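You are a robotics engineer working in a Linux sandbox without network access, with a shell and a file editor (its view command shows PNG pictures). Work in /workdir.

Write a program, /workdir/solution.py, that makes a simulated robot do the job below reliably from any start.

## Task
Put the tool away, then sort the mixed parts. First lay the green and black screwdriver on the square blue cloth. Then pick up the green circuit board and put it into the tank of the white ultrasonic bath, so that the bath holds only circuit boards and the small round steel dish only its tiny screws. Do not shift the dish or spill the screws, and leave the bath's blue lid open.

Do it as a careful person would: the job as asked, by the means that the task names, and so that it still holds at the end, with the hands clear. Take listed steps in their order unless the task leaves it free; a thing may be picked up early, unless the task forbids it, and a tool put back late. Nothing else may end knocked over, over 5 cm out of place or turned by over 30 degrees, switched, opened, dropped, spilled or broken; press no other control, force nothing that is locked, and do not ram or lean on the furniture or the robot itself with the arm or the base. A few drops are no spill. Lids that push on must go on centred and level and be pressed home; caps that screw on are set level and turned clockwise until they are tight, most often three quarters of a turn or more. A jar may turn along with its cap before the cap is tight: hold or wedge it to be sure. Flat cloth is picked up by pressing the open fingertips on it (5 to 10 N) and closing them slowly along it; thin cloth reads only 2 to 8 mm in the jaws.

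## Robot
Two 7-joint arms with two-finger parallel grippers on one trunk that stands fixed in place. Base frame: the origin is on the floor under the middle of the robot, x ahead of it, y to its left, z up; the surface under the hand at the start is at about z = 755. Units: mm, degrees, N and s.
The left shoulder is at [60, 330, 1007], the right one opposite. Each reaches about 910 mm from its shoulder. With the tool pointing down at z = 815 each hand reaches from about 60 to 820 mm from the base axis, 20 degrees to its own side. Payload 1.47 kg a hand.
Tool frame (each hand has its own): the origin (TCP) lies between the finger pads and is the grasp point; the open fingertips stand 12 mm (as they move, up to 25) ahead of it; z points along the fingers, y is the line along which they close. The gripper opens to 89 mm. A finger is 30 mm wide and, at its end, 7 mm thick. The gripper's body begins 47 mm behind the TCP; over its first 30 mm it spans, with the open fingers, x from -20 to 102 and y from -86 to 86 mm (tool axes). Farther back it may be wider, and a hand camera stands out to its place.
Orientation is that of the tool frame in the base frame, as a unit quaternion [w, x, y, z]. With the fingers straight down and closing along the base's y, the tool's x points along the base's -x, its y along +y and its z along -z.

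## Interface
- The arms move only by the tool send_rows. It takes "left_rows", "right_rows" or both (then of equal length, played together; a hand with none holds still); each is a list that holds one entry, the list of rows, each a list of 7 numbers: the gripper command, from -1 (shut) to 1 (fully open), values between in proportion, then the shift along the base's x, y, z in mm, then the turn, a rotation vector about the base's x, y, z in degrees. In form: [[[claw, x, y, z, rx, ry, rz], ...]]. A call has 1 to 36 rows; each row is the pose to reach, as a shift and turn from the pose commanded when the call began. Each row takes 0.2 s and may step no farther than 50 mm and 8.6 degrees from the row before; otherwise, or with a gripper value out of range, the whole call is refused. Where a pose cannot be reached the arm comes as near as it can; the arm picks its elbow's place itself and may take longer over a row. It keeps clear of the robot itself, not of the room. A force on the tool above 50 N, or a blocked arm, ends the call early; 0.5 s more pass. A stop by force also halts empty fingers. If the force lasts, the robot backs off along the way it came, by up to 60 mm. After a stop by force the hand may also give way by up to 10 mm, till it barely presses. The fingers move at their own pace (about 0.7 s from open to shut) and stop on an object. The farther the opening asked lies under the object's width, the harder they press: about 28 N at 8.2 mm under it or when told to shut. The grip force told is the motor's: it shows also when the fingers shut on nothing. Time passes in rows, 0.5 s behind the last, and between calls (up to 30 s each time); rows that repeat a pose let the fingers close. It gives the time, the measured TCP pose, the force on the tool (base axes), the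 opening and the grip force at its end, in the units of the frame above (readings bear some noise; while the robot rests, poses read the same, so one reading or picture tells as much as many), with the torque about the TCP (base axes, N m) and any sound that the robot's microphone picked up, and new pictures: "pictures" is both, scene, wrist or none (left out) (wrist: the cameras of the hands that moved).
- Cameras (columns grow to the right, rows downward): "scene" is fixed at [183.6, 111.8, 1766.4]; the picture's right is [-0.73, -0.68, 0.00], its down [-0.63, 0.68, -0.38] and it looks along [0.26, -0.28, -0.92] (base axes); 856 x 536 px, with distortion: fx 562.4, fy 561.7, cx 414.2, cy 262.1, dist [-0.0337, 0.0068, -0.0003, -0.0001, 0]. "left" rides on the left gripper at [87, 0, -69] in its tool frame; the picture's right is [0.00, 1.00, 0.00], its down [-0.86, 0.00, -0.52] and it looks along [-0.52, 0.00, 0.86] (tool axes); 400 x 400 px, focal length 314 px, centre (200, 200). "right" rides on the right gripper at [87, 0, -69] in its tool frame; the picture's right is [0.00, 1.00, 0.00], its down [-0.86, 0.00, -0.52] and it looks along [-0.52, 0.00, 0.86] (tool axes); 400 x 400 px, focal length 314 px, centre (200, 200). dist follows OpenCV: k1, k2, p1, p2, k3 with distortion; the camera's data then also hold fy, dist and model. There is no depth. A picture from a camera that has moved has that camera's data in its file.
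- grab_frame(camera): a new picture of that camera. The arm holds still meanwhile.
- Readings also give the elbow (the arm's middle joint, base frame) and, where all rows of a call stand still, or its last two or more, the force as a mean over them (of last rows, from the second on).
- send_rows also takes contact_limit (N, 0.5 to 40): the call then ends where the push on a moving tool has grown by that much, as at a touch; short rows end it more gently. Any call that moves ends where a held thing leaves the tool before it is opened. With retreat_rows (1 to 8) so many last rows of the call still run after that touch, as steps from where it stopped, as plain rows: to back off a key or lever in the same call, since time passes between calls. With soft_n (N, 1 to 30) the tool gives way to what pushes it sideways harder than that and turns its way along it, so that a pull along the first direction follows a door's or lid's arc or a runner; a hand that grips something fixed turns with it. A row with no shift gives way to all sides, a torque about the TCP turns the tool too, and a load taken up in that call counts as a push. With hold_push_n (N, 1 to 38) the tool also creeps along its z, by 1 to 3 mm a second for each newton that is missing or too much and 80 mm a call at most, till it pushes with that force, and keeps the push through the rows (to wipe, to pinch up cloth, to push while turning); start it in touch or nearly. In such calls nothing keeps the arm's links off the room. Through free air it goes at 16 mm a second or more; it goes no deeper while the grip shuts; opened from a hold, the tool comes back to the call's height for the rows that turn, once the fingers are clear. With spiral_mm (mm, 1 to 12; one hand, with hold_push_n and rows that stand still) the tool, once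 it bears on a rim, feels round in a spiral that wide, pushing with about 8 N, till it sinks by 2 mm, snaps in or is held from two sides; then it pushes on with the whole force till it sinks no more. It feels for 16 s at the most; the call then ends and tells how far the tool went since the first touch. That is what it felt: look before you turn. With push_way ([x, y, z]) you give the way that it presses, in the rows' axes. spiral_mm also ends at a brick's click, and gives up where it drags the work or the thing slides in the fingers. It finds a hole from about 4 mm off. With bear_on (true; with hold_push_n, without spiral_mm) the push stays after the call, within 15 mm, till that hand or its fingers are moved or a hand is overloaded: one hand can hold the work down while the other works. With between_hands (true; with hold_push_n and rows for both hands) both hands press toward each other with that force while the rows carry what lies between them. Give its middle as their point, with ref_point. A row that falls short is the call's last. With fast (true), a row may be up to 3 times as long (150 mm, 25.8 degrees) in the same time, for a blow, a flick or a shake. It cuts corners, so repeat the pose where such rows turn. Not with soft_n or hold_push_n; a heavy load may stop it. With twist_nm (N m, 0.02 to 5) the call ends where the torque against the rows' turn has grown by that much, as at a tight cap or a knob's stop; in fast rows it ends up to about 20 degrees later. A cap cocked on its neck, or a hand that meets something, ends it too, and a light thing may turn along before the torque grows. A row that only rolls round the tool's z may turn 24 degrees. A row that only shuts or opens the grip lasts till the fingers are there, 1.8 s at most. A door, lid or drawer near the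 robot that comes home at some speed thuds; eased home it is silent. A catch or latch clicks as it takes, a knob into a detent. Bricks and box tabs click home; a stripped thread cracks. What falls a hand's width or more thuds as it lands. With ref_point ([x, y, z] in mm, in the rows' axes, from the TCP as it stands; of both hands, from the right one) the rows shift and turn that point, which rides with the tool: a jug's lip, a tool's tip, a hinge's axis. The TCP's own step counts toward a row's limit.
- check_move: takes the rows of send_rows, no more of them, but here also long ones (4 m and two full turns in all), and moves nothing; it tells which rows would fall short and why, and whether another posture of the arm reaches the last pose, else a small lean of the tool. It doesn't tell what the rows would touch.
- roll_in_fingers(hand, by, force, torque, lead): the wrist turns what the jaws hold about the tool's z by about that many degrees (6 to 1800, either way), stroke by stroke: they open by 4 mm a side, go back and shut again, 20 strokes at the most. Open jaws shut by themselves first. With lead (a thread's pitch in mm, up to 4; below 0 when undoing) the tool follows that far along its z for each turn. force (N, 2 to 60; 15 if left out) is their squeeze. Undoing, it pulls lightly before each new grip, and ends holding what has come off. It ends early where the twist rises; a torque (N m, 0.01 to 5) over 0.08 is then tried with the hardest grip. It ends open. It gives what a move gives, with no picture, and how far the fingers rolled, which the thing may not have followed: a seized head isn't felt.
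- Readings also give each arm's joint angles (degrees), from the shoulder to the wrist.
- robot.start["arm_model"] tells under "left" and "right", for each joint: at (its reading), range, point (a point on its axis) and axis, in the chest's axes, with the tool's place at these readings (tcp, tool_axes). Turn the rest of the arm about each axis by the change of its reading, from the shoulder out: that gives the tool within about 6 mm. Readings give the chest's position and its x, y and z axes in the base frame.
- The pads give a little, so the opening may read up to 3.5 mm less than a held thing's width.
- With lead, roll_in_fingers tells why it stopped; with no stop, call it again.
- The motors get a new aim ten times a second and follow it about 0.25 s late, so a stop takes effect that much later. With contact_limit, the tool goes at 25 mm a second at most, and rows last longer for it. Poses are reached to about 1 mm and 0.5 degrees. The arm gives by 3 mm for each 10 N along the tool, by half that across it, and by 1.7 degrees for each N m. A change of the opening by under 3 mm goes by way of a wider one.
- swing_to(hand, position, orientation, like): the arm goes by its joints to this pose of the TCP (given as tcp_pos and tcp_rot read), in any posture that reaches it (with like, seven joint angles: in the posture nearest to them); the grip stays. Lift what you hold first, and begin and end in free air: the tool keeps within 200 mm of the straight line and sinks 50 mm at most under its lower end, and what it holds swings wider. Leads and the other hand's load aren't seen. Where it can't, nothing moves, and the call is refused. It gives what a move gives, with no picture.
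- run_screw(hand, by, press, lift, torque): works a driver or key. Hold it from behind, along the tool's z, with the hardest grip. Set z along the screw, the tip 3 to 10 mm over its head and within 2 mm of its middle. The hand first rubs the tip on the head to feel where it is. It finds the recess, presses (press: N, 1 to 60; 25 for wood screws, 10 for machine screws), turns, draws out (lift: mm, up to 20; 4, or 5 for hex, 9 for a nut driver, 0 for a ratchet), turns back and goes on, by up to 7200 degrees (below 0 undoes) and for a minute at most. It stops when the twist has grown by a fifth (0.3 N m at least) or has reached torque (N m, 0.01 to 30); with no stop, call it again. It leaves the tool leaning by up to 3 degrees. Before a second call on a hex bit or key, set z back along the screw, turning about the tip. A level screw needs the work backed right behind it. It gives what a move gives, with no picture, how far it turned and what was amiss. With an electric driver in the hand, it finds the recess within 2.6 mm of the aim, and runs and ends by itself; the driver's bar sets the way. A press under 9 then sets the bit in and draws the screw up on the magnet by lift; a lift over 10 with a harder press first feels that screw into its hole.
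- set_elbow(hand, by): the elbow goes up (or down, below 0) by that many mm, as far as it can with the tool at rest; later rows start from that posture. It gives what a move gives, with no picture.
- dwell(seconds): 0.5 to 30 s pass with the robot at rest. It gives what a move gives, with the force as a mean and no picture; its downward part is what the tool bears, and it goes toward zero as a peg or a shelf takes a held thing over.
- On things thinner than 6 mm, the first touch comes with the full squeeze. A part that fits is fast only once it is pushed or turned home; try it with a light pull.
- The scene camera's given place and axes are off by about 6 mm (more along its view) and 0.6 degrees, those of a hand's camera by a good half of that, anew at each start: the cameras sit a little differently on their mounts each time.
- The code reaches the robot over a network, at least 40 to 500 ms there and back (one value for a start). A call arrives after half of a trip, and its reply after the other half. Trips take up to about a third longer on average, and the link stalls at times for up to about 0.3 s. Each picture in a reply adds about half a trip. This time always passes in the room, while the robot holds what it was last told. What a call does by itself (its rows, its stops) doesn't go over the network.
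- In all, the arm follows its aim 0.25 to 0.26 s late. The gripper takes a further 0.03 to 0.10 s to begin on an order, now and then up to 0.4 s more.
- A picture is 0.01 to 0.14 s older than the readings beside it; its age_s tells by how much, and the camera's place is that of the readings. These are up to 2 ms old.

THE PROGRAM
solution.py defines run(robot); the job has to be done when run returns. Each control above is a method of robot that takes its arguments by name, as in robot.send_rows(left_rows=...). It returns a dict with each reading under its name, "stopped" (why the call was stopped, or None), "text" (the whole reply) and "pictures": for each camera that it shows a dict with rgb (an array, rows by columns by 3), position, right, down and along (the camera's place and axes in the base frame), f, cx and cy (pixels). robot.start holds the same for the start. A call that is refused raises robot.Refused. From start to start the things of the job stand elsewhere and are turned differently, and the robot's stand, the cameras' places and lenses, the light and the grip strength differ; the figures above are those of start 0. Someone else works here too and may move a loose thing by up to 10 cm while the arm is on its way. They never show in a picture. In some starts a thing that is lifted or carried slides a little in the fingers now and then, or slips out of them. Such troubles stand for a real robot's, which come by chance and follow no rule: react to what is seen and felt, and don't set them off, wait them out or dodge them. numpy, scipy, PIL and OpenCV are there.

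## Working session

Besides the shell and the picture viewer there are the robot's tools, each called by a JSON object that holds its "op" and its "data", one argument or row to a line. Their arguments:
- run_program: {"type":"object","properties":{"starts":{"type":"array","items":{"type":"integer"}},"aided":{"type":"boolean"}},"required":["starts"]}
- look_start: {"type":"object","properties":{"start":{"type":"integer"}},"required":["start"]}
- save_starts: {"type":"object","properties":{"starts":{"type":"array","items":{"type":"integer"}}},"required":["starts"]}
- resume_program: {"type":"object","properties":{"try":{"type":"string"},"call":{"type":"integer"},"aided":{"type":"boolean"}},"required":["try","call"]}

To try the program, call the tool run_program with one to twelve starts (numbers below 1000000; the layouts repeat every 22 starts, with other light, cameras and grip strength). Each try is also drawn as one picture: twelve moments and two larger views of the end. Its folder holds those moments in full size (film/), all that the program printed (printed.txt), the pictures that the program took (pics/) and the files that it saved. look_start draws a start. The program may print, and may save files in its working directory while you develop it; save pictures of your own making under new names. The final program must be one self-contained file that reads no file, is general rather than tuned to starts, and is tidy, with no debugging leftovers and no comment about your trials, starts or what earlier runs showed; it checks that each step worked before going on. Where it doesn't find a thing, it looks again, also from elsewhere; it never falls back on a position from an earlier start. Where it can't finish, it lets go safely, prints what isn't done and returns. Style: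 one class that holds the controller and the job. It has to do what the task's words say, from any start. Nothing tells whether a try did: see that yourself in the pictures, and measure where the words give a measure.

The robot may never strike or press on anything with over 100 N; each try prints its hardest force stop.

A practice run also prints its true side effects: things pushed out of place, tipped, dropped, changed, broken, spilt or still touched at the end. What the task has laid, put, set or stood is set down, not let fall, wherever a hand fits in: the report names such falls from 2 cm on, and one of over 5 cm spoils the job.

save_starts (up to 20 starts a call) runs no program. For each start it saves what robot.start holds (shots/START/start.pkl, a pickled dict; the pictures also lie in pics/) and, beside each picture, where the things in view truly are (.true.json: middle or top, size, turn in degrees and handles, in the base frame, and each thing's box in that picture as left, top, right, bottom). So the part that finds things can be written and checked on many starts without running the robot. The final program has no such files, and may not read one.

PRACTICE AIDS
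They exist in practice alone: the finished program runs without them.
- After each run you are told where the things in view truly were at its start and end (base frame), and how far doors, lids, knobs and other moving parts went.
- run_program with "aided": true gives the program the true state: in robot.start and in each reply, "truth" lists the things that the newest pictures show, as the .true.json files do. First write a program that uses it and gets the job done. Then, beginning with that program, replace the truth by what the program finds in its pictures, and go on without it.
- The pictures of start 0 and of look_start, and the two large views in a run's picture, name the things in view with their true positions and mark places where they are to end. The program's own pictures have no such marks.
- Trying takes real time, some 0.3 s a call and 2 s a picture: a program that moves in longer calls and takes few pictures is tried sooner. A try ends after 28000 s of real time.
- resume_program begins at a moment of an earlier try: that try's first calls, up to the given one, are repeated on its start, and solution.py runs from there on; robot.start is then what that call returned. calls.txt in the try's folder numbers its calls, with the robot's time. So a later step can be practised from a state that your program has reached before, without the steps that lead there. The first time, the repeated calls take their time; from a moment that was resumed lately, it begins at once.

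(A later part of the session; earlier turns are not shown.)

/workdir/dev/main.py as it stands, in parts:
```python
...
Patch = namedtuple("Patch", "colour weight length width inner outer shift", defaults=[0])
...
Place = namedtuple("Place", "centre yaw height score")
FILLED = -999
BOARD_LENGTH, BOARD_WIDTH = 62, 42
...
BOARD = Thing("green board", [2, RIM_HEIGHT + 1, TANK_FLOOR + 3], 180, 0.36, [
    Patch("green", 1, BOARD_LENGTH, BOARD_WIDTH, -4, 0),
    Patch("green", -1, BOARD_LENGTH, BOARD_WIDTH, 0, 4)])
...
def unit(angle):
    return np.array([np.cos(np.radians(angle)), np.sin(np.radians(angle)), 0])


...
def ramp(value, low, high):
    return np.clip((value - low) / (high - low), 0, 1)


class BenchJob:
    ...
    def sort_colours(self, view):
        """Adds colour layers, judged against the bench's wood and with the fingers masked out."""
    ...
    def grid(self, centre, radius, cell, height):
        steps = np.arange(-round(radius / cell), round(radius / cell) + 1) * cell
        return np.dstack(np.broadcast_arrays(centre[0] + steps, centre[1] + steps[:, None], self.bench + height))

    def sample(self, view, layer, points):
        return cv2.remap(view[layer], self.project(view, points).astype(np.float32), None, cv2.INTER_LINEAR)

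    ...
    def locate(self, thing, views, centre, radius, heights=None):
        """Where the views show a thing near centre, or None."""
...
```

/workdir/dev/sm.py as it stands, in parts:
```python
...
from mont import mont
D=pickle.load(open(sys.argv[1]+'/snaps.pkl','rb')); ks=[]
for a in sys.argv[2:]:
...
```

View /workdir/dev/m1.png

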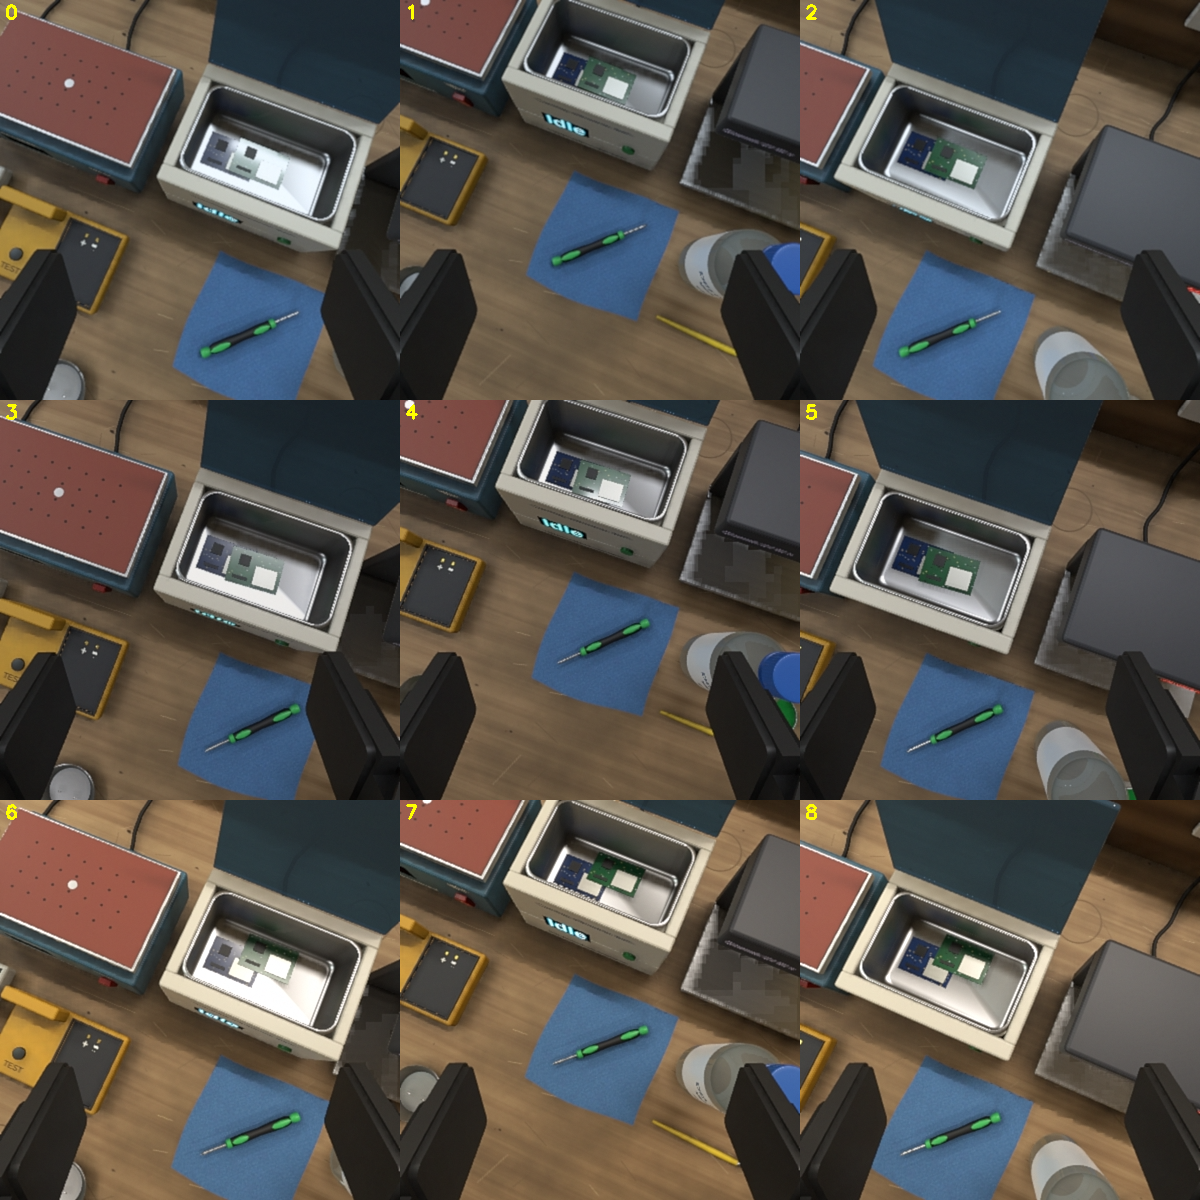

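```bash
cd /workdir; cat > dev/off.py <<'E'
import sys,pickle,re,glob; sys.path.insert(0,'dev')
import main; from main import *
np.set_printoptions(suppress=True,linewidth=200)
def load(run,cls=BenchJob):
    D=pickle.load(open(run+'/snaps.pkl','rb')); j=cls.__new__(cls)
    j.mount,j.bench,j.gain,j.relief=D['mount'],D['bench'],D['gain'],D['relief']; j.places={}
    return j,D['views'],open(run+'/log.txt').read()
def first_snap(t,after):
    return int(re.search(r'snap (\d+)',t[t.index(after):]).group(1))
E
cat > dev/t9.py <<'E'
import sys; sys.path.insert(0,'dev')
from off import *
class M(BenchJob):
    mode=0
    def match(s,thing,views,centre,radius,cell,height,yaws):
        extent=45; half=int(extent/cell)+1
        pts=s.grid(centre,radius+half*cell,cell,height)
        g=np.array([s.sample(v,'green',pts) for v in views]); n=np.array([s.sample(v,'seen',pts) for v in views])
        if s.mode==0: p=g.sum(0)/np.maximum(n.sum(0),.5)
        if s.mode==1: p=g.max(0)
        if s.mode==2:
            w=n*np.exp(-3*np.array([s.sample(v,'grain',pts) for v in views])/np.maximum(n,.01)); p=(g*w).sum(0)/np.maximum(w.sum(0),1e-6)
        if s.mode==3: p=np.sqrt((g*g).sum(0)/np.maximum(n.sum(0),.5))
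        s.sample=lambda v,l,q: (p if l=='green' else np.ones_like(p)).astype(np.float32)
        try: r=BenchJob.match(s,thing._replace(patches=thing.patches),views[:1],centre,radius,cell,height,yaws) if 0 else s.m2(thing,p.astype(np.float32),pts,half,cell,height,yaws)
        finally: del s.sample
        return r
    def m2(s,thing,plan,points,half,cell,height,yaws):
        y,x=np.mgrid[-half:half+1,-half:half+1]*cell; sc=[]
        for yaw in yaws:
            cos,sin,_=unit(yaw); st=np.zeros(x.shape,np.float32)
            for patch in thing.patches:
                u=np.abs(x*cos+y*sin-patch.shift)-patch.length/2; v=np.abs(y*cos-x*sin)-patch.width/2
                d=np.hypot(np.maximum(u,0),np.maximum(v,0))+np.minimum(np.maximum(u,v),0)
                a=ramp(patch.outer-d,-cell/2,cell/2)-ramp(patch.inner-d,-cell/2,cell/2); st+=patch.weight*a/a.sum()
            sc.append(cv2.matchTemplate(plan,st,cv2.TM_CCORR))
        b,r,c=np.unravel_index(np.argmax(sc),np.shape(sc)); return Place(points[r+half,c+half],yaws[b],height,sc[b][r,c])
for run in sorted(glob.glob('runs/018_*')):
    j,V,t=load(run,M); C=lambda ks:[j.sort_colours(V[k]) for k in ks]
    bath=np.array([float(x) for x in re.search(r'match bath 3 \[(.*?)\]',t).group(1).split()])
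    S=C(range(7)); k=first_snap(t,'> board_is_in'); A=C(range(k,k+3)); k=first_snap(t,'< lay_board'); B=C(range(k,k+3))
    for inner in (0,-.3):
      th=BOARD._replace(least_score=-9,patches=BOARD.patches+[Patch('green',inner,62,42,FILLED,-8)])
      for j.mode in range(4):
        f=lambda views,c,r: ' '.join('%.2f'%j.locate(th,views,c,r,[h]).score for h in th.heights)
        print(run[-3:],inner,j.mode,'survey',f(S,bath+[-320,120,0],40),'| tin',f(S,bath+[-190,-290,0],70),'| tin3',f(B,bath+[-190,-290,0],70),'| dish',f(A,bath+[-320,120,0],40),'| tank',f(B,bath,50))
E
python dev/t9.py
```

```text
102 0 0 survey 0.25 0.57 0.17 | tin 0.21 0.21 0.12 | tin3 0.01 0.01 0.00 | dish 0.40 0.65 0.30 | tank 0.13 0.17 0.28
102 0 1 survey 0.41 0.56 0.41 | tin 0.46 0.31 0.30 | tin3 0.01 0.01 0.00 | dish 0.39 0.64 0.56 | tank 0.36 0.45 0.52
102 0 2 survey 0.30 0.57 0.28 | tin 0.40 0.31 0.23 | tin3 0.01 0.01 0.00 | dish 0.43 0.65 0.47 | tank 0.26 0.30 0.45
102 0 3 survey 0.27 0.56 0.24 | tin 0.30 0.25 0.19 | tin3 0.01 0.01 0.00 | dish 0.35 0.65 0.39 | tank 0.20 0.27 0.35
102 -0.3 0 survey 0.09 0.43 0.07 | tin 0.04 0.06 0.05 | tin3 0.01 0.01 0.00 | dish 0.25 0.50 0.13 | tank 0.05 0.09 0.22
102 -0.3 1 survey 0.10 0.39 0.18 | tin 0.16 0.06 0.09 | tin3 0.01 0.01 0.00 | dish 0.17 0.47 0.28 | tank 0.21 0.23 0.40
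102 -0.3 2 survey 0.10 0.42 0.13 | tin 0.13 0.07 0.06 | tin3 0.01 0.01 0.00 | dish 0.26 0.50 0.25 | tank 0.12 0.19 0.35
102 -0.3 3 survey 0.08 0.42 0.10 | tin 0.08 0.05 0.07 | tin3 0.01 0.01 0.00 | dish 0.19 0.49 0.18 | tank 0.12 0.14 0.27
103 0 0 survey 0.22 0.48 0.14 | tin 0.20 0.23 0.25 | tin3 0.01 0.01 0.00 | dish 0.39 0.65 0.30 | tank 0.12 0.13 0.28
103 0 1 survey 0.43 0.54 0.46 | tin 0.29 0.26 0.34 | tin3 0.01 0.01 0.00 | dish 0.39 0.63 0.54 | tank 0.36 0.37 0.65
103 0 2 survey 0.29 0.56 0.29 | tin 0.22 0.23 0.30 | tin3 0.01 0.01 0.00 | dish 0.39 0.65 0.46 | tank 0.31 0.32 0.52
103 0 3 survey 0.27 0.51 0.24 | tin 0.22 0.23 0.28 | tin3 0.01 0.01 0.00 | dish 0.34 0.65 0.38 | tank 0.21 0.22 0.39
103 -0.3 0 survey 0.06 0.35 0.06 | tin 0.14 0.14 0.16 | tin3 0.01 0.01 0.00 | dish 0.23 0.49 0.12 | tank 0.06 0.08 0.22
103 -0.3 1 survey 0.14 0.36 0.22 | tin 0.13 0.14 0.24 | tin3 0.01 0.01 0.00 | dish 0.20 0.46 0.26 | tank 0.19 0.22 0.51
103 -0.3 2 survey 0.10 0.41 0.15 | tin 0.14 0.15 0.20 | tin3 0.01 0.01 0.00 | dish 0.21 0.49 0.24 | tank 0.18 0.23 0.41
103 -0.3 3 survey 0.07 0.37 0.11 | tin 0.09 0.13 0.18 | tin3 0.01 0.01 0.00 | dish 0.19 0.49 0.17 | tank 0.11 0.13 0.31
104 0 0 survey 0.22 0.53 0.24 | tin 0.25 0.30 0.19 | tin3 0.01 0.01 0.01 | dish 0.39 0.65 0.31 | tank 0.17 0.19 0.52
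104 0 1 survey 0.44 0.50 0.42 | tin 0.45 0.30 0.47 | tin3 0.01 0.01 0.01 | dish 0.37 0.61 0.55 | tank 0.45 0.40 0.70
104 0 2 survey 0.29 0.53 0.36 | tin 0.38 0.30 0.30 | tin3 0.01 0.01 0.01 | dish 0.40 0.64 0.49 | tank 0.41 0.41 0.64
104 0 3 survey 0.27 0.52 0.32 | tin 0.31 0.29 0.29 | tin3 0.01 0.01 0.01 | dish 0.34 0.64 0.39 | tank 0.27 0.27 0.57
104 -0.3 0 survey 0.06 0.39 0.10 | tin 0.00 0.07 0.06 | tin3 0.01 0.01 0.00 | dish 0.24 0.49 0.14 | tank 0.06 0.09 0.41
104 -0.3 1 survey 0.14 0.32 0.18 | tin 0.15 0.05 0.17 | tin3 0.01 0.01 0.01 | dish 0.16 0.45 0.27 | tank 0.15 0.14 0.56
104 -0.3 2 survey 0.06 0.37 0.18 | tin 0.11 0.07 0.11 | tin3 0.01 0.01 0.01 | dish 0.22 0.48 0.27 | tank 0.21 0.21 0.50
104 -0.3 3 survey 0.04 0.37 0.15 | tin 0.05 0.07 0.10 | tin3 0.01 0.01 0.01 | dish 0.18 0.48 0.18 | tank 0.09 0.11 0.45
```

```bash
cd /workdir; cat > dev/ed.py <<'E'
class Ed:
    def __enter__(s): s.s=open('/workdir/dev/main.py').read(); return s
    def __call__(s,a,b):
        assert s.s.count(a)==1,(s.s.count(a),a); s.s=s.s.replace(a,b)
    def span(s,a,b,new):
        i=s.s.index(a); j=s.s.index(b,i); s.s=s.s[:i]+new+s.s[j:]
    def __exit__(s,t,*a):
        if t is None:
            open('/workdir/dev/main.py','w').write(s.s); open('/workdir/solution.py','w').write(s.s+open('/workdir/dev/tail.py').read())
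E
python - <<'E'
import sys; sys.path.insert(0,'dev')
from ed import Ed
with Ed() as rep:
    rep('''Thing = namedtuple("Thing", "name heights symmetry least_score patches")''','''Thing = namedtuple("Thing", "name heights symmetry least_score patches gloss", defaults=[0])''')
    rep('''180, 0.36, [
    Patch("green", 1, BOARD_LENGTH, BOARD_WIDTH, -4, 0),
    Patch("green", -1, BOARD_LENGTH, BOARD_WIDTH, 0, 4)])''','''180, 0.26, [
    Patch("green", 1, BOARD_LENGTH, BOARD_WIDTH, -4, 0),
    Patch("green", -1, BOARD_LENGTH, BOARD_WIDTH, 0, 4),
    Patch("green", -0.3, BOARD_LENGTH, BOARD_WIDTH, FILLED, -8)], gloss=3)''')
    rep.span('''        count = np.maximum(sum(self.sample(view, "seen"''','''        y, x = np.mgrid''','''        trust = [np.exp(-thing.gloss * self.sample(view, "brightness", points)) for view in views]

        def merged(layer):
            return sum(share * self.sample(view, layer, points) for share, view in zip(trust, views))

        cover = np.maximum(merged("seen"), 1e-4)
        plans = {colour: merged(colour) / cover for colour in {patch.colour for patch in thing.patches}}
''')
    rep('''"""The best fit of a thing's stencil on the views, which are merged into a plan at the given height."""''','''"""The best fit of a stencil on a plan merged from the views. On glossy things the darker views count more."""''')
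    rep('"grain": np.log','"brightness": np.log')
    rep('self.sample(view, "grain", points)','self.sample(view, "brightness", points)')
E
cat > dev/sumlog.py <<'E'
import sys,glob,re
for f in sorted(glob.glob('runs/%s_*/log.txt'%sys.argv[1])):
    t=open(f).read(); ev=[]; L=t.split('\n')
    for i,l in enumerate(L):
        m=re.search(r'< (pick_tool|lay_tool|pick_board_from_rim|draw_board_out|lay_board_in_tank|return_board_to_rim) (\w*)',l)
        if m:
            e={'pick_tool':'P','lay_tool':'L','pick_board_from_rim':'B','draw_board_out':'D','lay_board_in_tank':'T','return_board_to_rim':'R'}[m.group(1)]+('+' if m.group(2)=='True' else '-')
            prev=[x for x in L[:i] if ' move ' in x][-1]
            if e in('L-','T-','P-','R-'): e+=re.sub(r'\s+',',',re.search(r'\[ *(.*?)\]',prev).group(1)).join('()')+'w'+re.search(r' w (\S+)',prev).group(1)
            if e=='T+':
                st=[x for x in L[:i] if ' NO ' in x][-1]; e+='%.0f'%(float(re.search(r'err \[(.*?)\]',st).group(1).split()[2])+float(re.search(r'move \[(.*?)\]',st).group(1).split()[2]))
            ev.append(e)
    sc={}
    for n,v,h,s in re.findall(r'match (\D+) (\d+) \[.*?\] \S+ (\S+) (\S+)',t): sc.setdefault(n,[]).append(float(s))
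    tank=re.findall(r'match green board 3 \[.*?\] \S+ 57 (\S+)',t)
    print(f[5:-8],' '.join(ev),'| tank',tank[-1:] ,'bath',sc.get('bath'),'refused' if 'Traceback' in t else '')
E
python -c "import solution"
```

```text
(no output)
```

{"op": "run_program", "data": {
  "starts": [105,106,107,108,109,110,111,112,113,114]
}}

```text
start 105: the program ran to its end; ended at 279 s after 176 calls; force stops 0; side effects: none; picture: runs/019_start105/film.png
truly, at the start (base frame, mm): green precision screwdriver middle [295.0, -214.0, 761.0], turned -22.0 degrees; blue cleaning cloth middle [572.0, -157.0, 756.0]; green circuit board middle [432.0, 35.0, 772.0], turned 141.0 degrees; ultrasonic bath middle [750.0, -90.0, 810.0], turned -90.0 degrees; blue bottle cap middle [595.0, -285.0, 938.0], turned -90.0 degrees; distilled water bottle middle [595.0, -285.0, 849.0], turned -90.0 degrees; yellow mask brush middle [513.0, -319.0, 758.0], turned -92.0 degrees; solder mask tin middle [560.0, -380.0, 764.0], turned -90.0 degrees; steel screw dish middle [430.0, 30.0, 763.0], turned 90.0 degrees; test button middle [550.0, 140.0, 775.0], slid to -0.0 (shut 0.0, open 2.0); uv start button middle [750.0, -390.0, 895.0], slid to -0.0 (shut 0.0, open 2.0); bath start button middle [682.0, -145.0, 809.0], slid to -0.0 (shut 0.0, open 2.0)
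truly, at the end (base frame, mm): green precision screwdriver middle [551.0, -134.0, 762.0], turned 134.0 degrees; blue cleaning cloth middle [572.0, -157.0, 756.0]; green circuit board middle [756.0, -89.0, 813.0], turned 88.0 degrees; ultrasonic bath middle [750.0, -90.0, 810.0], turned -90.0 degrees; steel screw dish middle [430.0, 30.0, 763.0], turned 90.0 degrees; blue bottle cap middle [595.0, -285.0, 938.0], turned -90.0 degrees; battery tester middle [570.0, 100.0, 782.0], turned -90.0 degrees; test button middle [550.0, 140.0, 775.0], slid to -0.0 (shut 0.0, open 2.0); heat switch middle [672.0, 74.0, 790.0], turned to -12.0 degrees (shut -12.0, open 12.0); bath start button middle [682.0, -145.0, 809.0], slid to -0.0 (shut 0.0, open 2.0); blue circuit board middle [750.0, -55.0, 810.0], turned 90.0 degrees; distilled water bottle middle [595.0, -285.0, 849.0], turned -90.0 degrees; bath lid middle [835.0, -90.0, 934.0], turned to 105.0 degrees (shut 0.0, open 105.0); wireless charging pad middle [580.0, 250.0, 770.0], turned -90.0 degrees; screen warming plate middle [750.0, 140.0, 798.0], turned -90.0 degrees; press lid middle [589.0, 415.0, 790.0], turned to -4.0 degrees (shut 0.0, open 110.0)
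truly, parts that move: test button slides from 0 (shut) to 2 (open) mm: -0 at the start, -0 to -0 on the way, -0 at the end; uv start button slides from 0 (shut) to 2 (open) mm: -0 at the start, -0 to -0 on the way, -0 at the end; bath start button slides from 0 (shut) to 2 (open) mm: -0 at the start, -0 to -0 on the way, -0 at the end; press lid turns from 0 (shut) to 110 (open) degrees: -4 at the start, -4 to -4 on the way, -4 at the end; bath lid turns from 0 (shut) to 105 (open) degrees: 105 at the start, 105 to 105 on the way, 105 at the end; heat switch turns from -12 (shut) to 12 (open) degrees: -12 at the start, -12 to -12 on the way, -12 at the end; top bench pedestal drawer slides from 0 (shut) to 455 (open) mm: 0 at the start, 0 to 0 on the way, 0 at the end
Done: the screwdriver lies on the cloth and the green board in the bath.

start 106: the program ran to its end; ended at 223 s after 143 calls; force stops 0; side effects: none; picture: runs/019_start106/film.png
truly, at the start (base frame, mm): green precision screwdriver middle [330.0, 63.0, 761.0], turned -50.0 degrees; blue cleaning cloth middle [572.0, -107.0, 756.0]; green circuit board middle [432.0, 85.0, 772.0], turned 141.0 degrees; ultrasonic bath middle [750.0, -40.0, 810.0], turned -90.0 degrees; blue bottle cap middle [595.0, -235.0, 938.0], turned -90.0 degrees; distilled water bottle middle [595.0, -235.0, 849.0], turned -90.0 degrees; yellow mask brush middle [513.0, -269.0, 758.0], turned -92.0 degrees; solder mask tin middle [560.0, -330.0, 764.0], turned -90.0 degrees; bath start button middle [682.0, -95.0, 809.0], slid to -0.0 (shut 0.0, open 2.0); uv start button middle [750.0, -340.0, 895.0], slid to -0.0 (shut 0.0, open 2.0); steel screw dish middle [430.0, 80.0, 763.0], turned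 90.0 degrees; uv curing lamp middle [750.0, -270.0, 825.0], turned -90.0 degrees
truly, at the end (base frame, mm): green precision screwdriver middle [569.0, -106.0, 762.0], turned 134.0 degrees; blue cleaning cloth middle [572.0, -107.0, 756.0]; green circuit board middle [750.0, -41.0, 813.0], turned 91.0 degrees; ultrasonic bath middle [750.0, -40.0, 810.0], turned -90.0 degrees; steel screw dish middle [430.0, 79.0, 763.0], turned 91.0 degrees; blue bottle cap middle [595.0, -235.0, 938.0], turned -90.0 degrees; battery tester middle [570.0, 150.0, 782.0], turned -90.0 degrees; test button middle [550.0, 190.0, 775.0], slid to -0.0 (shut 0.0, open 2.0); heat switch middle [672.0, 124.0, 790.0], turned to -12.0 degrees (shut -12.0, open 12.0); distilled water bottle middle [595.0, -235.0, 849.0], turned -90.0 degrees; bath lid middle [835.0, -40.0, 934.0], turned to 105.0 degrees (shut 0.0, open 105.0); press lid middle [589.0, 465.0, 790.0], turned to -4.0 degrees (shut 0.0, open 110.0); wireless charging pad middle [580.0, 300.0, 770.0], turned -90.0 degrees; screen warming plate middle [750.0, 190.0, 798.0], turned -90.0 degrees; bonding press middle [583.0, 465.0, 777.0], turned -90.0 degrees; yellow mask brush middle [513.0, -269.0, 758.0], turned -92.0 degrees
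truly, parts that move: bath start button slides from 0 (shut) to 2 (open) mm: -0 at the start, -0 to -0 on the way, -0 at the end; uv start button slides from 0 (shut) to 2 (open) mm: -0 at the start, -0 to -0 on the way, -0 at the end; press lid turns from 0 (shut) to 110 (open) degrees: -4 at the start, -4 to -4 on the way, -4 at the end; bath lid turns from 0 (shut) to 105 (open) degrees: 105 at the start, 105 to 105 on the way, 105 at the end; heat switch turns from -12 (shut) to 12 (open) degrees: -12 at the start, -12 to -12 on the way, -12 at the end; test button slides from 0 (shut) to 2 (open) mm: -0 at the start, -0 to -0 on the way, -0 at the end; top bench pedestal drawer slides from 0 (shut) to 455 (open) mm: 0 at the start, 0 to 0 on the way, 0 at the end
Done: the screwdriver lies on the cloth and the green board in the bath.

start 107: the program ran to its end; ended at 223 s after 153 calls; force stops 0; side effects: none; picture: runs/019_start107/film.png
truly, at the start (base frame, mm): green precision screwdriver middle [305.0, -25.0, 761.0], turned -160.0 degrees; blue cleaning cloth middle [572.0, -107.0, 756.0]; green circuit board middle [432.0, 85.0, 772.0], turned 141.0 degrees; ultrasonic bath middle [750.0, -40.0, 810.0], turned -90.0 degrees; blue bottle cap middle [595.0, -235.0, 938.0], turned -90.0 degrees; distilled water bottle middle [595.0, -235.0, 849.0], turned -90.0 degrees; yellow mask brush middle [513.0, -269.0, 758.0], turned -92.0 degrees; solder mask tin middle [560.0, -330.0, 764.0], turned -90.0 degrees; bath start button middle [682.0, -95.0, 809.0], slid to -0.0 (shut 0.0, open 2.0); uv start button middle [750.0, -340.0, 895.0], slid to -0.0 (shut 0.0, open 2.0); steel screw dish middle [430.0, 80.0, 763.0],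 turned 90.0 degrees; uv curing lamp middle [750.0, -270.0, 825.0], turned -90.0 degrees
truly, at the end (base frame, mm): green precision screwdriver middle [568.0, -103.0, 762.0], turned -48.0 degrees; blue cleaning cloth middle [572.0, -107.0, 756.0]; green circuit board middle [750.0, -39.0, 813.0], turned 92.0 degrees; ultrasonic bath middle [750.0, -40.0, 810.0], turned -90.0 degrees; steel screw dish middle [430.0, 80.0, 763.0], turned 90.0 degrees; blue bottle cap middle [595.0, -235.0, 938.0], turned -90.0 degrees; battery tester middle [570.0, 150.0, 782.0], turned -90.0 degrees; test button middle [550.0, 190.0, 775.0], slid to -0.0 (shut 0.0, open 2.0); heat switch middle [672.0, 124.0, 790.0], turned to -12.0 degrees (shut -12.0, open 12.0); bath start button middle [682.0, -95.0, 809.0], slid to -0.0 (shut 0.0, open 2.0); distilled water bottle middle [595.0, -235.0, 849.0], turned -90.0 degrees; blue circuit board middle [750.0, -5.0, 810.0], turned 90.0 degrees; bath lid middle [835.0, -40.0, 934.0], turned to 105.0 degrees (shut 0.0, open 105.0); press lid middle [589.0, 465.0, 790.0], turned to -4.0 degrees (shut 0.0, open 110.0); wireless charging pad middle [580.0, 300.0, 770.0], turned -90.0 degrees; screen warming plate middle [750.0, 190.0, 798.0], turned -90.0 degrees
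truly, parts that move: bath start button slides from 0 (shut) to 2 (open) mm: -0 at the start, -0 to -0 on the way, -0 at the end; uv start button slides from 0 (shut) to 2 (open) mm: -0 at the start, -0 to -0 on the way, -0 at the end; press lid turns from 0 (shut) to 110 (open) degrees: -4 at the start, -4 to -4 on the way, -4 at the end; bath lid turns from 0 (shut) to 105 (open) degrees: 105 at the start, 105 to 105 on the way, 105 at the end; heat switch turns from -12 (shut) to 12 (open) degrees: -12 at the start, -12 to -12 on the way, -12 at the end; test button slides from 0 (shut) to 2 (open) mm: -0 at the start, -0 to -0 on the way, -0 at the end; top bench pedestal drawer slides from 0 (shut) to 455 (open) mm: 0 at the start, 0 to 0 on the way, 0 at the end
Done: the screwdriver lies on the cloth and the green board in the bath.

start 108: the program ran to its end; ended at 237 s after 141 calls; force stops 0; side effects: none; picture: runs/019_start108/film.png
truly, at the start (base frame, mm): green precision screwdriver middle [495.0, -130.0, 761.0], turned -80.0 degrees; blue cleaning cloth middle [622.0, -57.0, 756.0]; green circuit board middle [482.0, 135.0, 772.0], turned 141.0 degrees; ultrasonic bath middle [800.0, 10.0, 810.0], turned -90.0 degrees; blue bottle cap middle [645.0, -185.0, 938.0], turned -90.0 degrees; steel screw dish middle [480.0, 130.0, 763.0], turned 90.0 degrees; distilled water bottle middle [645.0, -185.0, 849.0], turned -90.0 degrees; yellow mask brush middle [563.0, -219.0, 758.0], turned -92.0 degrees; test button middle [600.0, 240.0, 775.0], slid to -0.0 (shut 0.0, open 2.0); battery tester middle [620.0, 200.0, 782.0], turned -90.0 degrees; solder mask tin middle [610.0, -280.0, 764.0], turned -90.0 degrees
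truly, at the end (base frame, mm): green precision screwdriver middle [624.0, -56.0, 762.0], turned -46.0 degrees; blue cleaning cloth middle [622.0, -57.0, 756.0]; green circuit board middle [800.0, 11.0, 813.0], turned 92.0 degrees; ultrasonic bath middle [800.0, 10.0, 810.0], turned -90.0 degrees; steel screw dish middle [480.0, 130.0, 763.0], turned 90.0 degrees; blue bottle cap middle [645.0, -185.0, 938.0], turned -90.0 degrees; battery tester middle [620.0, 200.0, 782.0], turned -90.0 degrees; test button middle [600.0, 240.0, 775.0], slid to -0.0 (shut 0.0, open 2.0); bath start button middle [732.0, -45.0, 809.0], slid to -0.0 (shut 0.0, open 2.0); distilled water bottle middle [645.0, -185.0, 849.0], turned -90.0 degrees; heat switch middle [722.0, 174.0, 790.0], turned to -12.0 degrees (shut -12.0, open 12.0); blue circuit board middle [800.0, 45.0, 810.0], turned 90.0 degrees; bath lid middle [885.0, 10.0, 934.0], turned to 105.0 degrees (shut 0.0, open 105.0); yellow mask brush middle [563.0, -219.0, 758.0], turned -92.0 degrees; wireless charging pad middle [630.0, 350.0, 770.0], turned -90.0 degrees; screen warming plate middle [800.0, 240.0, 798.0], turned -90.0 degrees
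truly, parts that move: test button slides from 0 (shut) to 2 (open) mm: -0 at the start, -0 to -0 on the way, -0 at the end; press lid turns from 0 (shut) to 110 (open) degrees: -4 at the start, -4 to -4 on the way, -4 at the end; uv start button slides from 0 (shut) to 2 (open) mm: -0 at the start, -0 to -0 on the way, -0 at the end; bath start button slides from 0 (shut) to 2 (open) mm: -0 at the start, -0 to -0 on the way, -0 at the end; bath lid turns from 0 (shut) to 105 (open) degrees: 105 at the start, 105 to 105 on the way, 105 at the end; heat switch turns from -12 (shut) to 12 (open) degrees: -12 at the start, -12 to -12 on the way, -12 at the end; top bench pedestal drawer slides from 0 (shut) to 455 (open) mm: 0 at the start, 0 to 0 on the way, 0 at the end
Done: the screwdriver lies on the cloth and the green board in the bath.

start 109: the program ran to its end; ended at 205 s after 139 calls; force stops 0; side effects: none; picture: runs/019_start109/film.png
truly, at the start (base frame, mm): green precision screwdriver middle [378.0, -351.0, 761.0], turned -160.0 degrees; blue cleaning cloth middle [572.0, -157.0, 756.0]; green circuit board middle [432.0, 35.0, 772.0], turned 141.0 degrees; ultrasonic bath middle [750.0, -90.0, 810.0], turned -90.0 degrees; blue bottle cap middle [595.0, -285.0, 938.0], turned -90.0 degrees; distilled water bottle middle [595.0, -285.0, 849.0], turned -90.0 degrees; yellow mask brush middle [513.0, -319.0, 758.0], turned -92.0 degrees; solder mask tin middle [560.0, -380.0, 764.0], turned -90.0 degrees; steel screw dish middle [430.0, 30.0, 763.0], turned 90.0 degrees; test button middle [550.0, 140.0, 775.0], slid to -0.0 (shut 0.0, open 2.0); bath start button middle [682.0, -145.0, 809.0], slid to -0.0 (shut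 0.0, open 2.0); uv start button middle [750.0, -390.0, 895.0], slid to -0.0 (shut 0.0, open 2.0); battery tester middle [570.0, 100.0, 782.0], turned -90.0 degrees
truly, at the end (base frame, mm): green precision screwdriver middle [547.0, -151.0, 762.0], turned -48.0 degrees; blue cleaning cloth middle [572.0, -157.0, 756.0]; green circuit board middle [749.0, -90.0, 813.0], turned 93.0 degrees; ultrasonic bath middle [750.0, -90.0, 810.0], turned -90.0 degrees; steel screw dish middle [430.0, 30.0, 763.0], turned 90.0 degrees; blue bottle cap middle [595.0, -285.0, 938.0], turned -90.0 degrees; battery tester middle [570.0, 100.0, 782.0], turned -90.0 degrees; test button middle [550.0, 140.0, 775.0], slid to -0.0 (shut 0.0, open 2.0); heat switch middle [672.0, 74.0, 790.0], turned to -12.0 degrees (shut -12.0, open 12.0); bath start button middle [682.0, -145.0, 809.0], slid to -0.0 (shut 0.0, open 2.0); blue circuit board middle [750.0, -55.0, 810.0], turned 90.0 degrees; distilled water bottle middle [595.0, -285.0, 849.0], turned -90.0 degrees; bath lid middle [835.0, -90.0, 934.0], turned to 105.0 degrees (shut 0.0, open 105.0); wireless charging pad middle [580.0, 250.0, 770.0], turned -90.0 degrees; screen warming plate middle [750.0, 140.0, 798.0], turned -90.0 degrees; press lid middle [589.0, 415.0, 790.0], turned to -4.0 degrees (shut 0.0, open 110.0)
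truly, parts that move: test button slides from 0 (shut) to 2 (open) mm: -0 at the start, -0 to -0 on the way, -0 at the end; bath start button slides from 0 (shut) to 2 (open) mm: -0 at the start, -0 to -0 on the way, -0 at the end; uv start button slides from 0 (shut) to 2 (open) mm: -0 at the start, -0 to -0 on the way, -0 at the end; press lid turns from 0 (shut) to 110 (open) degrees: -4 at the start, -4 to -4 on the way, -4 at the end; bath lid turns from 0 (shut) to 105 (open) degrees: 105 at the start, 105 to 105 on the way, 105 at the end; heat switch turns from -12 (shut) to 12 (open) degrees: -12 at the start, -12 to -12 on the way, -12 at the end; top bench pedestal drawer slides from 0 (shut) to 455 (open) mm: 0 at the start, 0 to 0 on the way, 0 at the end
Done: the screwdriver lies on the cloth and the green board in the bath.

start 110: the program ran to its end; ended at 212 s after 148 calls; force stops 0; side effects: none; picture: runs/019_start110/film.png
truly, at the start (base frame, mm): green precision screwdriver middle [310.0, -201.0, 761.0], turned 60.0 degrees; blue cleaning cloth middle [572.0, -157.0, 756.0]; green circuit board middle [432.0, 35.0, 772.0], turned 141.0 degrees; ultrasonic bath middle [750.0, -90.0, 810.0], turned -90.0 degrees; blue bottle cap middle [595.0, -285.0, 938.0], turned -90.0 degrees; distilled water bottle middle [595.0, -285.0, 849.0], turned -90.0 degrees; yellow mask brush middle [513.0, -319.0, 758.0], turned -92.0 degrees; steel screw dish middle [430.0, 30.0, 763.0], turned 90.0 degrees; solder mask tin middle [560.0, -380.0, 764.0], turned -90.0 degrees; test button middle [550.0, 140.0, 775.0], slid to -0.0 (shut 0.0, open 2.0); battery tester middle [570.0, 100.0, 782.0], turned -90.0 degrees
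truly, at the end (base frame, mm): green precision screwdriver middle [573.0, -153.0, 762.0], turned 133.0 degrees; blue cleaning cloth middle [573.0, -157.0, 756.0]; green circuit board middle [750.0, -90.0, 813.0], turned 93.0 degrees; ultrasonic bath middle [750.0, -90.0, 810.0], turned -90.0 degrees; steel screw dish middle [430.0, 30.0, 763.0], turned 90.0 degrees; blue bottle cap middle [595.0, -285.0, 938.0], turned -90.0 degrees; battery tester middle [570.0, 100.0, 782.0], turned -90.0 degrees; test button middle [550.0, 140.0, 775.0], slid to -0.0 (shut 0.0, open 2.0); heat switch middle [672.0, 74.0, 790.0], turned to -12.0 degrees (shut -12.0, open 12.0); bath start button middle [682.0, -145.0, 809.0], slid to -0.0 (shut 0.0, open 2.0); blue circuit board middle [750.0, -55.0, 810.0], turned 90.0 degrees; distilled water bottle middle [595.0, -285.0, 849.0], turned -90.0 degrees; bath lid middle [835.0, -90.0, 934.0], turned to 105.0 degrees (shut 0.0, open 105.0); wireless charging pad middle [580.0, 250.0, 770.0], turned -90.0 degrees; press lid middle [589.0, 415.0, 790.0], turned to -4.0 degrees (shut 0.0, open 110.0); screen warming plate middle [750.0, 140.0, 798.0], turned -90.0 degrees
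truly, parts that move: test button slides from 0 (shut) to 2 (open) mm: -0 at the start, -0 to -0 on the way, -0 at the end; press lid turns from 0 (shut) to 110 (open) degrees: -4 at the start, -4 to -4 on the way, -4 at the end; bath start button slides from 0 (shut) to 2 (open) mm: -0 at the start, -0 to -0 on the way, -0 at the end; uv start button slides from 0 (shut) to 2 (open) mm: -0 at the start, -0 to -0 on the way, -0 at the end; bath lid turns from 0 (shut) to 105 (open) degrees: 105 at the start, 105 to 105 on the way, 105 at the end; heat switch turns from -12 (shut) to 12 (open) degrees: -12 at the start, -12 to -12 on the way, -12 at the end; top bench pedestal drawer slides from 0 (shut) to 455 (open) mm: 0 at the start, 0 to 0 on the way, 0 at the end
Done: the screwdriver lies on the cloth and the green board in the bath.

start 111: the program ran to its end; ended at 237 s after 149 calls; force stops 0; side effects: none; picture: runs/019_start111/film.png
truly, at the start (base frame, mm): green precision screwdriver middle [442.0, -189.0, 761.0], turned 88.0 degrees; blue cleaning cloth middle [622.0, -107.0, 756.0]; green circuit board middle [482.0, 85.0, 772.0], turned 141.0 degrees; ultrasonic bath middle [800.0, -40.0, 810.0], turned -90.0 degrees; blue bottle cap middle [645.0, -235.0, 938.0], turned -90.0 degrees; distilled water bottle middle [645.0, -235.0, 849.0], turned -90.0 degrees; yellow mask brush middle [563.0, -269.0, 758.0], turned -92.0 degrees; solder mask tin middle [610.0, -330.0, 764.0], turned -90.0 degrees; steel screw dish middle [480.0, 80.0, 763.0], turned 90.0 degrees
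truly, at the end (base frame, mm): green precision screwdriver middle [618.0, -105.0, 762.0], turned 134.0 degrees; blue cleaning cloth middle [622.0, -107.0, 756.0]; green circuit board middle [800.0, -38.0, 813.0], turned 94.0 degrees; ultrasonic bath middle [800.0, -40.0, 810.0], turned -90.0 degrees; steel screw dish middle [480.0, 80.0, 763.0], turned 90.0 degrees; blue bottle cap middle [645.0, -235.0, 938.0], turned -90.0 degrees; battery tester middle [620.0, 150.0, 782.0], turned -90.0 degrees; test button middle [600.0, 190.0, 775.0], slid to -0.0 (shut 0.0, open 2.0); bath start button middle [732.0, -95.0, 809.0], slid to -0.0 (shut 0.0, open 2.0); heat switch middle [722.0, 124.0, 790.0], turned to -12.0 degrees (shut -12.0, open 12.0); distilled water bottle middle [645.0, -235.0, 849.0], turned -90.0 degrees; blue circuit board middle [800.0, -5.0, 810.0], turned 90.0 degrees; bath lid middle [885.0, -40.0, 934.0], turned to 105.0 degrees (shut 0.0, open 105.0); wireless charging pad middle [630.0, 300.0, 770.0], turned -90.0 degrees; yellow mask brush middle [563.0, -269.0, 758.0], turned -92.0 degrees; screen warming plate middle [800.0, 190.0, 798.0], turned -90.0 degrees
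truly, parts that move: press lid turns from 0 (shut) to 110 (open) degrees: -4 at the start, -4 to -4 on the way, -4 at the end; uv start button slides from 0 (shut) to 2 (open) mm: -0 at the start, -0 to -0 on the way, -0 at the end; bath start button slides from 0 (shut) to 2 (open) mm: -0 at the start, -0 to -0 on the way, -0 at the end; bath lid turns from 0 (shut) to 105 (open) degrees: 105 at the start, 105 to 105 on the way, 105 at the end; heat switch turns from -12 (shut) to 12 (open) degrees: -12 at the start, -12 to -12 on the way, -12 at the end; test button slides from 0 (shut) to 2 (open) mm: -0 at the start, -0 to -0 on the way, -0 at the end; top bench pedestal drawer slides from 0 (shut) to 455 (open) mm: 0 at the start, 0 to 0 on the way, 0 at the end
Done: the screwdriver lies on the cloth and the green board in the bath.

start 112: the program ran to its end; ended at 230 s after 149 calls; force stops 0; side effects: none; picture: runs/019_start112/film.png
truly, at the start (base frame, mm): green precision screwdriver middle [437.0, -138.0, 761.0], turned 18.0 degrees; blue cleaning cloth middle [622.0, -57.0, 756.0]; green circuit board middle [482.0, 135.0, 772.0], turned 141.0 degrees; ultrasonic bath middle [800.0, 10.0, 810.0], turned -90.0 degrees; blue bottle cap middle [645.0, -185.0, 938.0], turned -90.0 degrees; steel screw dish middle [480.0, 130.0, 763.0], turned 90.0 degrees; distilled water bottle middle [645.0, -185.0, 849.0], turned -90.0 degrees; test button middle [600.0, 240.0, 775.0], slid to -0.0 (shut 0.0, open 2.0)
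truly, at the end (base frame, mm): green precision screwdriver middle [622.0, -55.0, 762.0], turned 133.0 degrees; blue cleaning cloth middle [622.0, -58.0, 756.0]; green circuit board middle [799.0, 10.0, 813.0], turned 93.0 degrees; ultrasonic bath middle [800.0, 10.0, 810.0], turned -90.0 degrees; steel screw dish middle [480.0, 130.0, 763.0], turned 90.0 degrees; blue bottle cap middle [645.0, -185.0, 938.0], turned -90.0 degrees; battery tester middle [620.0, 200.0, 782.0], turned -90.0 degrees; test button middle [600.0, 240.0, 775.0], slid to -0.0 (shut 0.0, open 2.0); bath start button middle [732.0, -45.0, 809.0], slid to -0.0 (shut 0.0, open 2.0); distilled water bottle middle [645.0, -185.0, 849.0], turned -90.0 degrees; heat switch middle [722.0, 174.0, 790.0], turned to -12.0 degrees (shut -12.0, open 12.0); blue circuit board middle [800.0, 45.0, 810.0], turned 90.0 degrees; bath lid middle [885.0, 10.0, 934.0], turned to 105.0 degrees (shut 0.0, open 105.0); yellow mask brush middle [563.0, -219.0, 758.0], turned -92.0 degrees; wireless charging pad middle [630.0, 350.0, 770.0], turned -90.0 degrees; screen warming plate middle [800.0, 240.0, 798.0], turned -90.0 degrees
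truly, parts that move: test button slides from 0 (shut) to 2 (open) mm: -0 at the start, -0 to -0 on the way, -0 at the end; press lid turns from 0 (shut) to 110 (open) degrees: -4 at the start, -4 to -4 on the way, -4 at the end; uv start button slides from 0 (shut) to 2 (open) mm: -0 at the start, -0 to -0 on the way, -0 at the end; bath start button slides from 0 (shut) to 2 (open) mm: -0 at the start, -0 to -0 on the way, -0 at the end; bath lid turns from 0 (shut) to 105 (open) degrees: 105 at the start, 105 to 105 on the way, 105 at the end; heat switch turns from -12 (shut) to 12 (open) degrees: -12 at the start, -12 to -12 on the way, -12 at the end; top bench pedestal drawer slides from 0 (shut) to 455 (open) mm: 0 at the start, 0 to 0 on the way, 0 at the end
Done: the screwdriver lies on the cloth and the green board in the bath.

start 113: the program ran to its end; ended at 209 s after 145 calls; force stops 0; side effects: none; picture: runs/019_start113/film.png
truly, at the start (base frame, mm): green precision screwdriver middle [408.0, -345.0, 761.0], turned 98.0 degrees; blue cleaning cloth middle [622.0, -157.0, 756.0]; green circuit board middle [482.0, 35.0, 772.0], turned 141.0 degrees; ultrasonic bath middle [800.0, -90.0, 810.0], turned -90.0 degrees; blue bottle cap middle [645.0, -285.0, 938.0], turned -90.0 degrees; steel screw dish middle [480.0, 30.0, 763.0], turned 90.0 degrees; test button middle [600.0, 140.0, 775.0], slid to -0.0 (shut 0.0, open 2.0); battery tester middle [620.0, 100.0, 782.0], turned -90.0 degrees; distilled water bottle middle [645.0, -285.0, 849.0], turned -90.0 degrees; wireless charging pad middle [630.0, 250.0, 770.0], turned -90.0 degrees
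truly, at the end (base frame, mm): green precision screwdriver middle [618.0, -156.0, 762.0], turned 134.0 degrees; blue cleaning cloth middle [622.0, -157.0, 756.0]; green circuit board middle [801.0, -91.0, 812.0], turned 90.0 degrees; ultrasonic bath middle [800.0, -90.0, 810.0], turned -90.0 degrees; steel screw dish middle [476.0, 31.0, 763.0], turned 90.0 degrees; blue bottle cap middle [645.0, -285.0, 938.0], turned -90.0 degrees; battery tester middle [620.0, 100.0, 782.0], turned -90.0 degrees; test button middle [600.0, 140.0, 775.0], slid to -0.0 (shut 0.0, open 2.0); bath start button middle [732.0, -145.0, 809.0], slid to -0.0 (shut 0.0, open 2.0); heat switch middle [722.0, 74.0, 790.0], turned to -12.0 degrees (shut -12.0, open 12.0); distilled water bottle middle [645.0, -285.0, 849.0], turned -90.0 degrees; blue circuit board middle [800.0, -55.0, 810.0], turned 90.0 degrees; bath lid middle [885.0, -90.0, 934.0], turned to 105.0 degrees (shut 0.0, open 105.0); wireless charging pad middle [630.0, 250.0, 770.0], turned -90.0 degrees; screen warming plate middle [800.0, 140.0, 798.0], turned -90.0 degrees; yellow mask brush middle [563.0, -319.0, 758.0], turned -92.0 degrees
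truly, parts that move: test button slides from 0 (shut) to 2 (open) mm: -0 at the start, -0 to -0 on the way, -0 at the end; press lid turns from 0 (shut) to 110 (open) degrees: -4 at the start, -4 to -4 on the way, -4 at the end; bath start button slides from 0 (shut) to 2 (open) mm: -0 at the start, -0 to -0 on the way, -0 at the end; uv start button slides from 0 (shut) to 2 (open) mm: -0 at the start, -0 to -0 on the way, -0 at the end; bath lid turns from 0 (shut) to 105 (open) degrees: 105 at the start, 105 to 105 on the way, 105 at the end; heat switch turns from -12 (shut) to 12 (open) degrees: -12 at the start, -12 to -12 on the way, -12 at the end; top bench pedestal drawer slides from 0 (shut) to 455 (open) mm: 0 at the start, 0 to 0 on the way, 0 at the end
Done: the screwdriver lies on the cloth and the green board in the bath.

start 114: the program ran to its end; ended at 248 s after 170 calls; force stops 0; side effects: none; picture: runs/019_start114/film.png
truly, at the start (base frame, mm): green precision screwdriver middle [364.0, -317.0, 761.0], turned -79.0 degrees; blue cleaning cloth middle [622.0, -157.0, 756.0]; green circuit board middle [482.0, 35.0, 772.0], turned 141.0 degrees; ultrasonic bath middle [800.0, -90.0, 810.0], turned -90.0 degrees; blue bottle cap middle [645.0, -285.0, 938.0], turned -90.0 degrees; steel screw dish middle [480.0, 30.0, 763.0], turned 90.0 degrees; test button middle [600.0, 140.0, 775.0], slid to -0.0 (shut 0.0, open 2.0); battery tester middle [620.0, 100.0, 782.0], turned -90.0 degrees; distilled water bottle middle [645.0, -285.0, 849.0], turned -90.0 degrees; yellow mask brush middle [563.0, -319.0, 758.0], turned -92.0 degrees; heat switch middle [722.0, 74.0, 790.0], turned to -12.0 degrees (shut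 -12.0, open 12.0); wireless charging pad middle [630.0, 250.0, 770.0], turned -90.0 degrees; solder mask tin middle [610.0, -380.0, 764.0], turned -90.0 degrees; screen warming plate middle [800.0, 140.0, 798.0], turned -90.0 degrees
truly, at the end (base frame, mm): green precision screwdriver middle [643.0, -177.0, 762.0], turned -46.0 degrees; blue cleaning cloth middle [622.0, -157.0, 756.0]; green circuit board middle [801.0, -91.0, 813.0], turned 94.0 degrees; ultrasonic bath middle [800.0, -90.0, 810.0], turned -90.0 degrees; steel screw dish middle [480.0, 30.0, 763.0], turned 90.0 degrees; blue bottle cap middle [645.0, -285.0, 938.0], turned -90.0 degrees; battery tester middle [620.0, 100.0, 782.0], turned -90.0 degrees; test button middle [600.0, 140.0, 775.0], slid to -0.0 (shut 0.0, open 2.0); bath start button middle [732.0, -145.0, 809.0], slid to -0.0 (shut 0.0, open 2.0); heat switch middle [722.0, 74.0, 790.0], turned to -12.0 degrees (shut -12.0, open 12.0); distilled water bottle middle [645.0, -285.0, 849.0], turned -90.0 degrees; blue circuit board middle [800.0, -55.0, 810.0], turned 90.0 degrees; bath lid middle [885.0, -90.0, 934.0], turned to 105.0 degrees (shut 0.0, open 105.0); wireless charging pad middle [630.0, 250.0, 770.0], turned -90.0 degrees; screen warming plate middle [800.0, 140.0, 798.0], turned -90.0 degrees; yellow mask brush middle [563.0, -319.0, 758.0], turned -92.0 degrees
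truly, parts that move: test button slides from 0 (shut) to 2 (open) mm: -0 at the start, -0 to -0 on the way, -0 at the end; heat switch turns from -12 (shut) to 12 (open) degrees: -12 at the start, -12 to -12 on the way, -12 at the end; press lid turns from 0 (shut) to 110 (open) degrees: -4 at the start, -4 to -4 on the way, -4 at the end; bath start button slides from 0 (shut) to 2 (open) mm: -0 at the start, -0 to -0 on the way, -0 at the end; uv start button slides from 0 (shut) to 2 (open) mm: -0 at the start, -0 to -0 on the way, -0 at the end; bath lid turns from 0 (shut) to 105 (open) degrees: 105 at the start, 105 to 105 on the way, 105 at the end; top bench pedestal drawer slides from 0 (shut) to 455 (open) mm: 0 at the start, 0 to 0 on the way, 0 at the end
Done: the screwdriver lies on the cloth and the green board in the bath.
```

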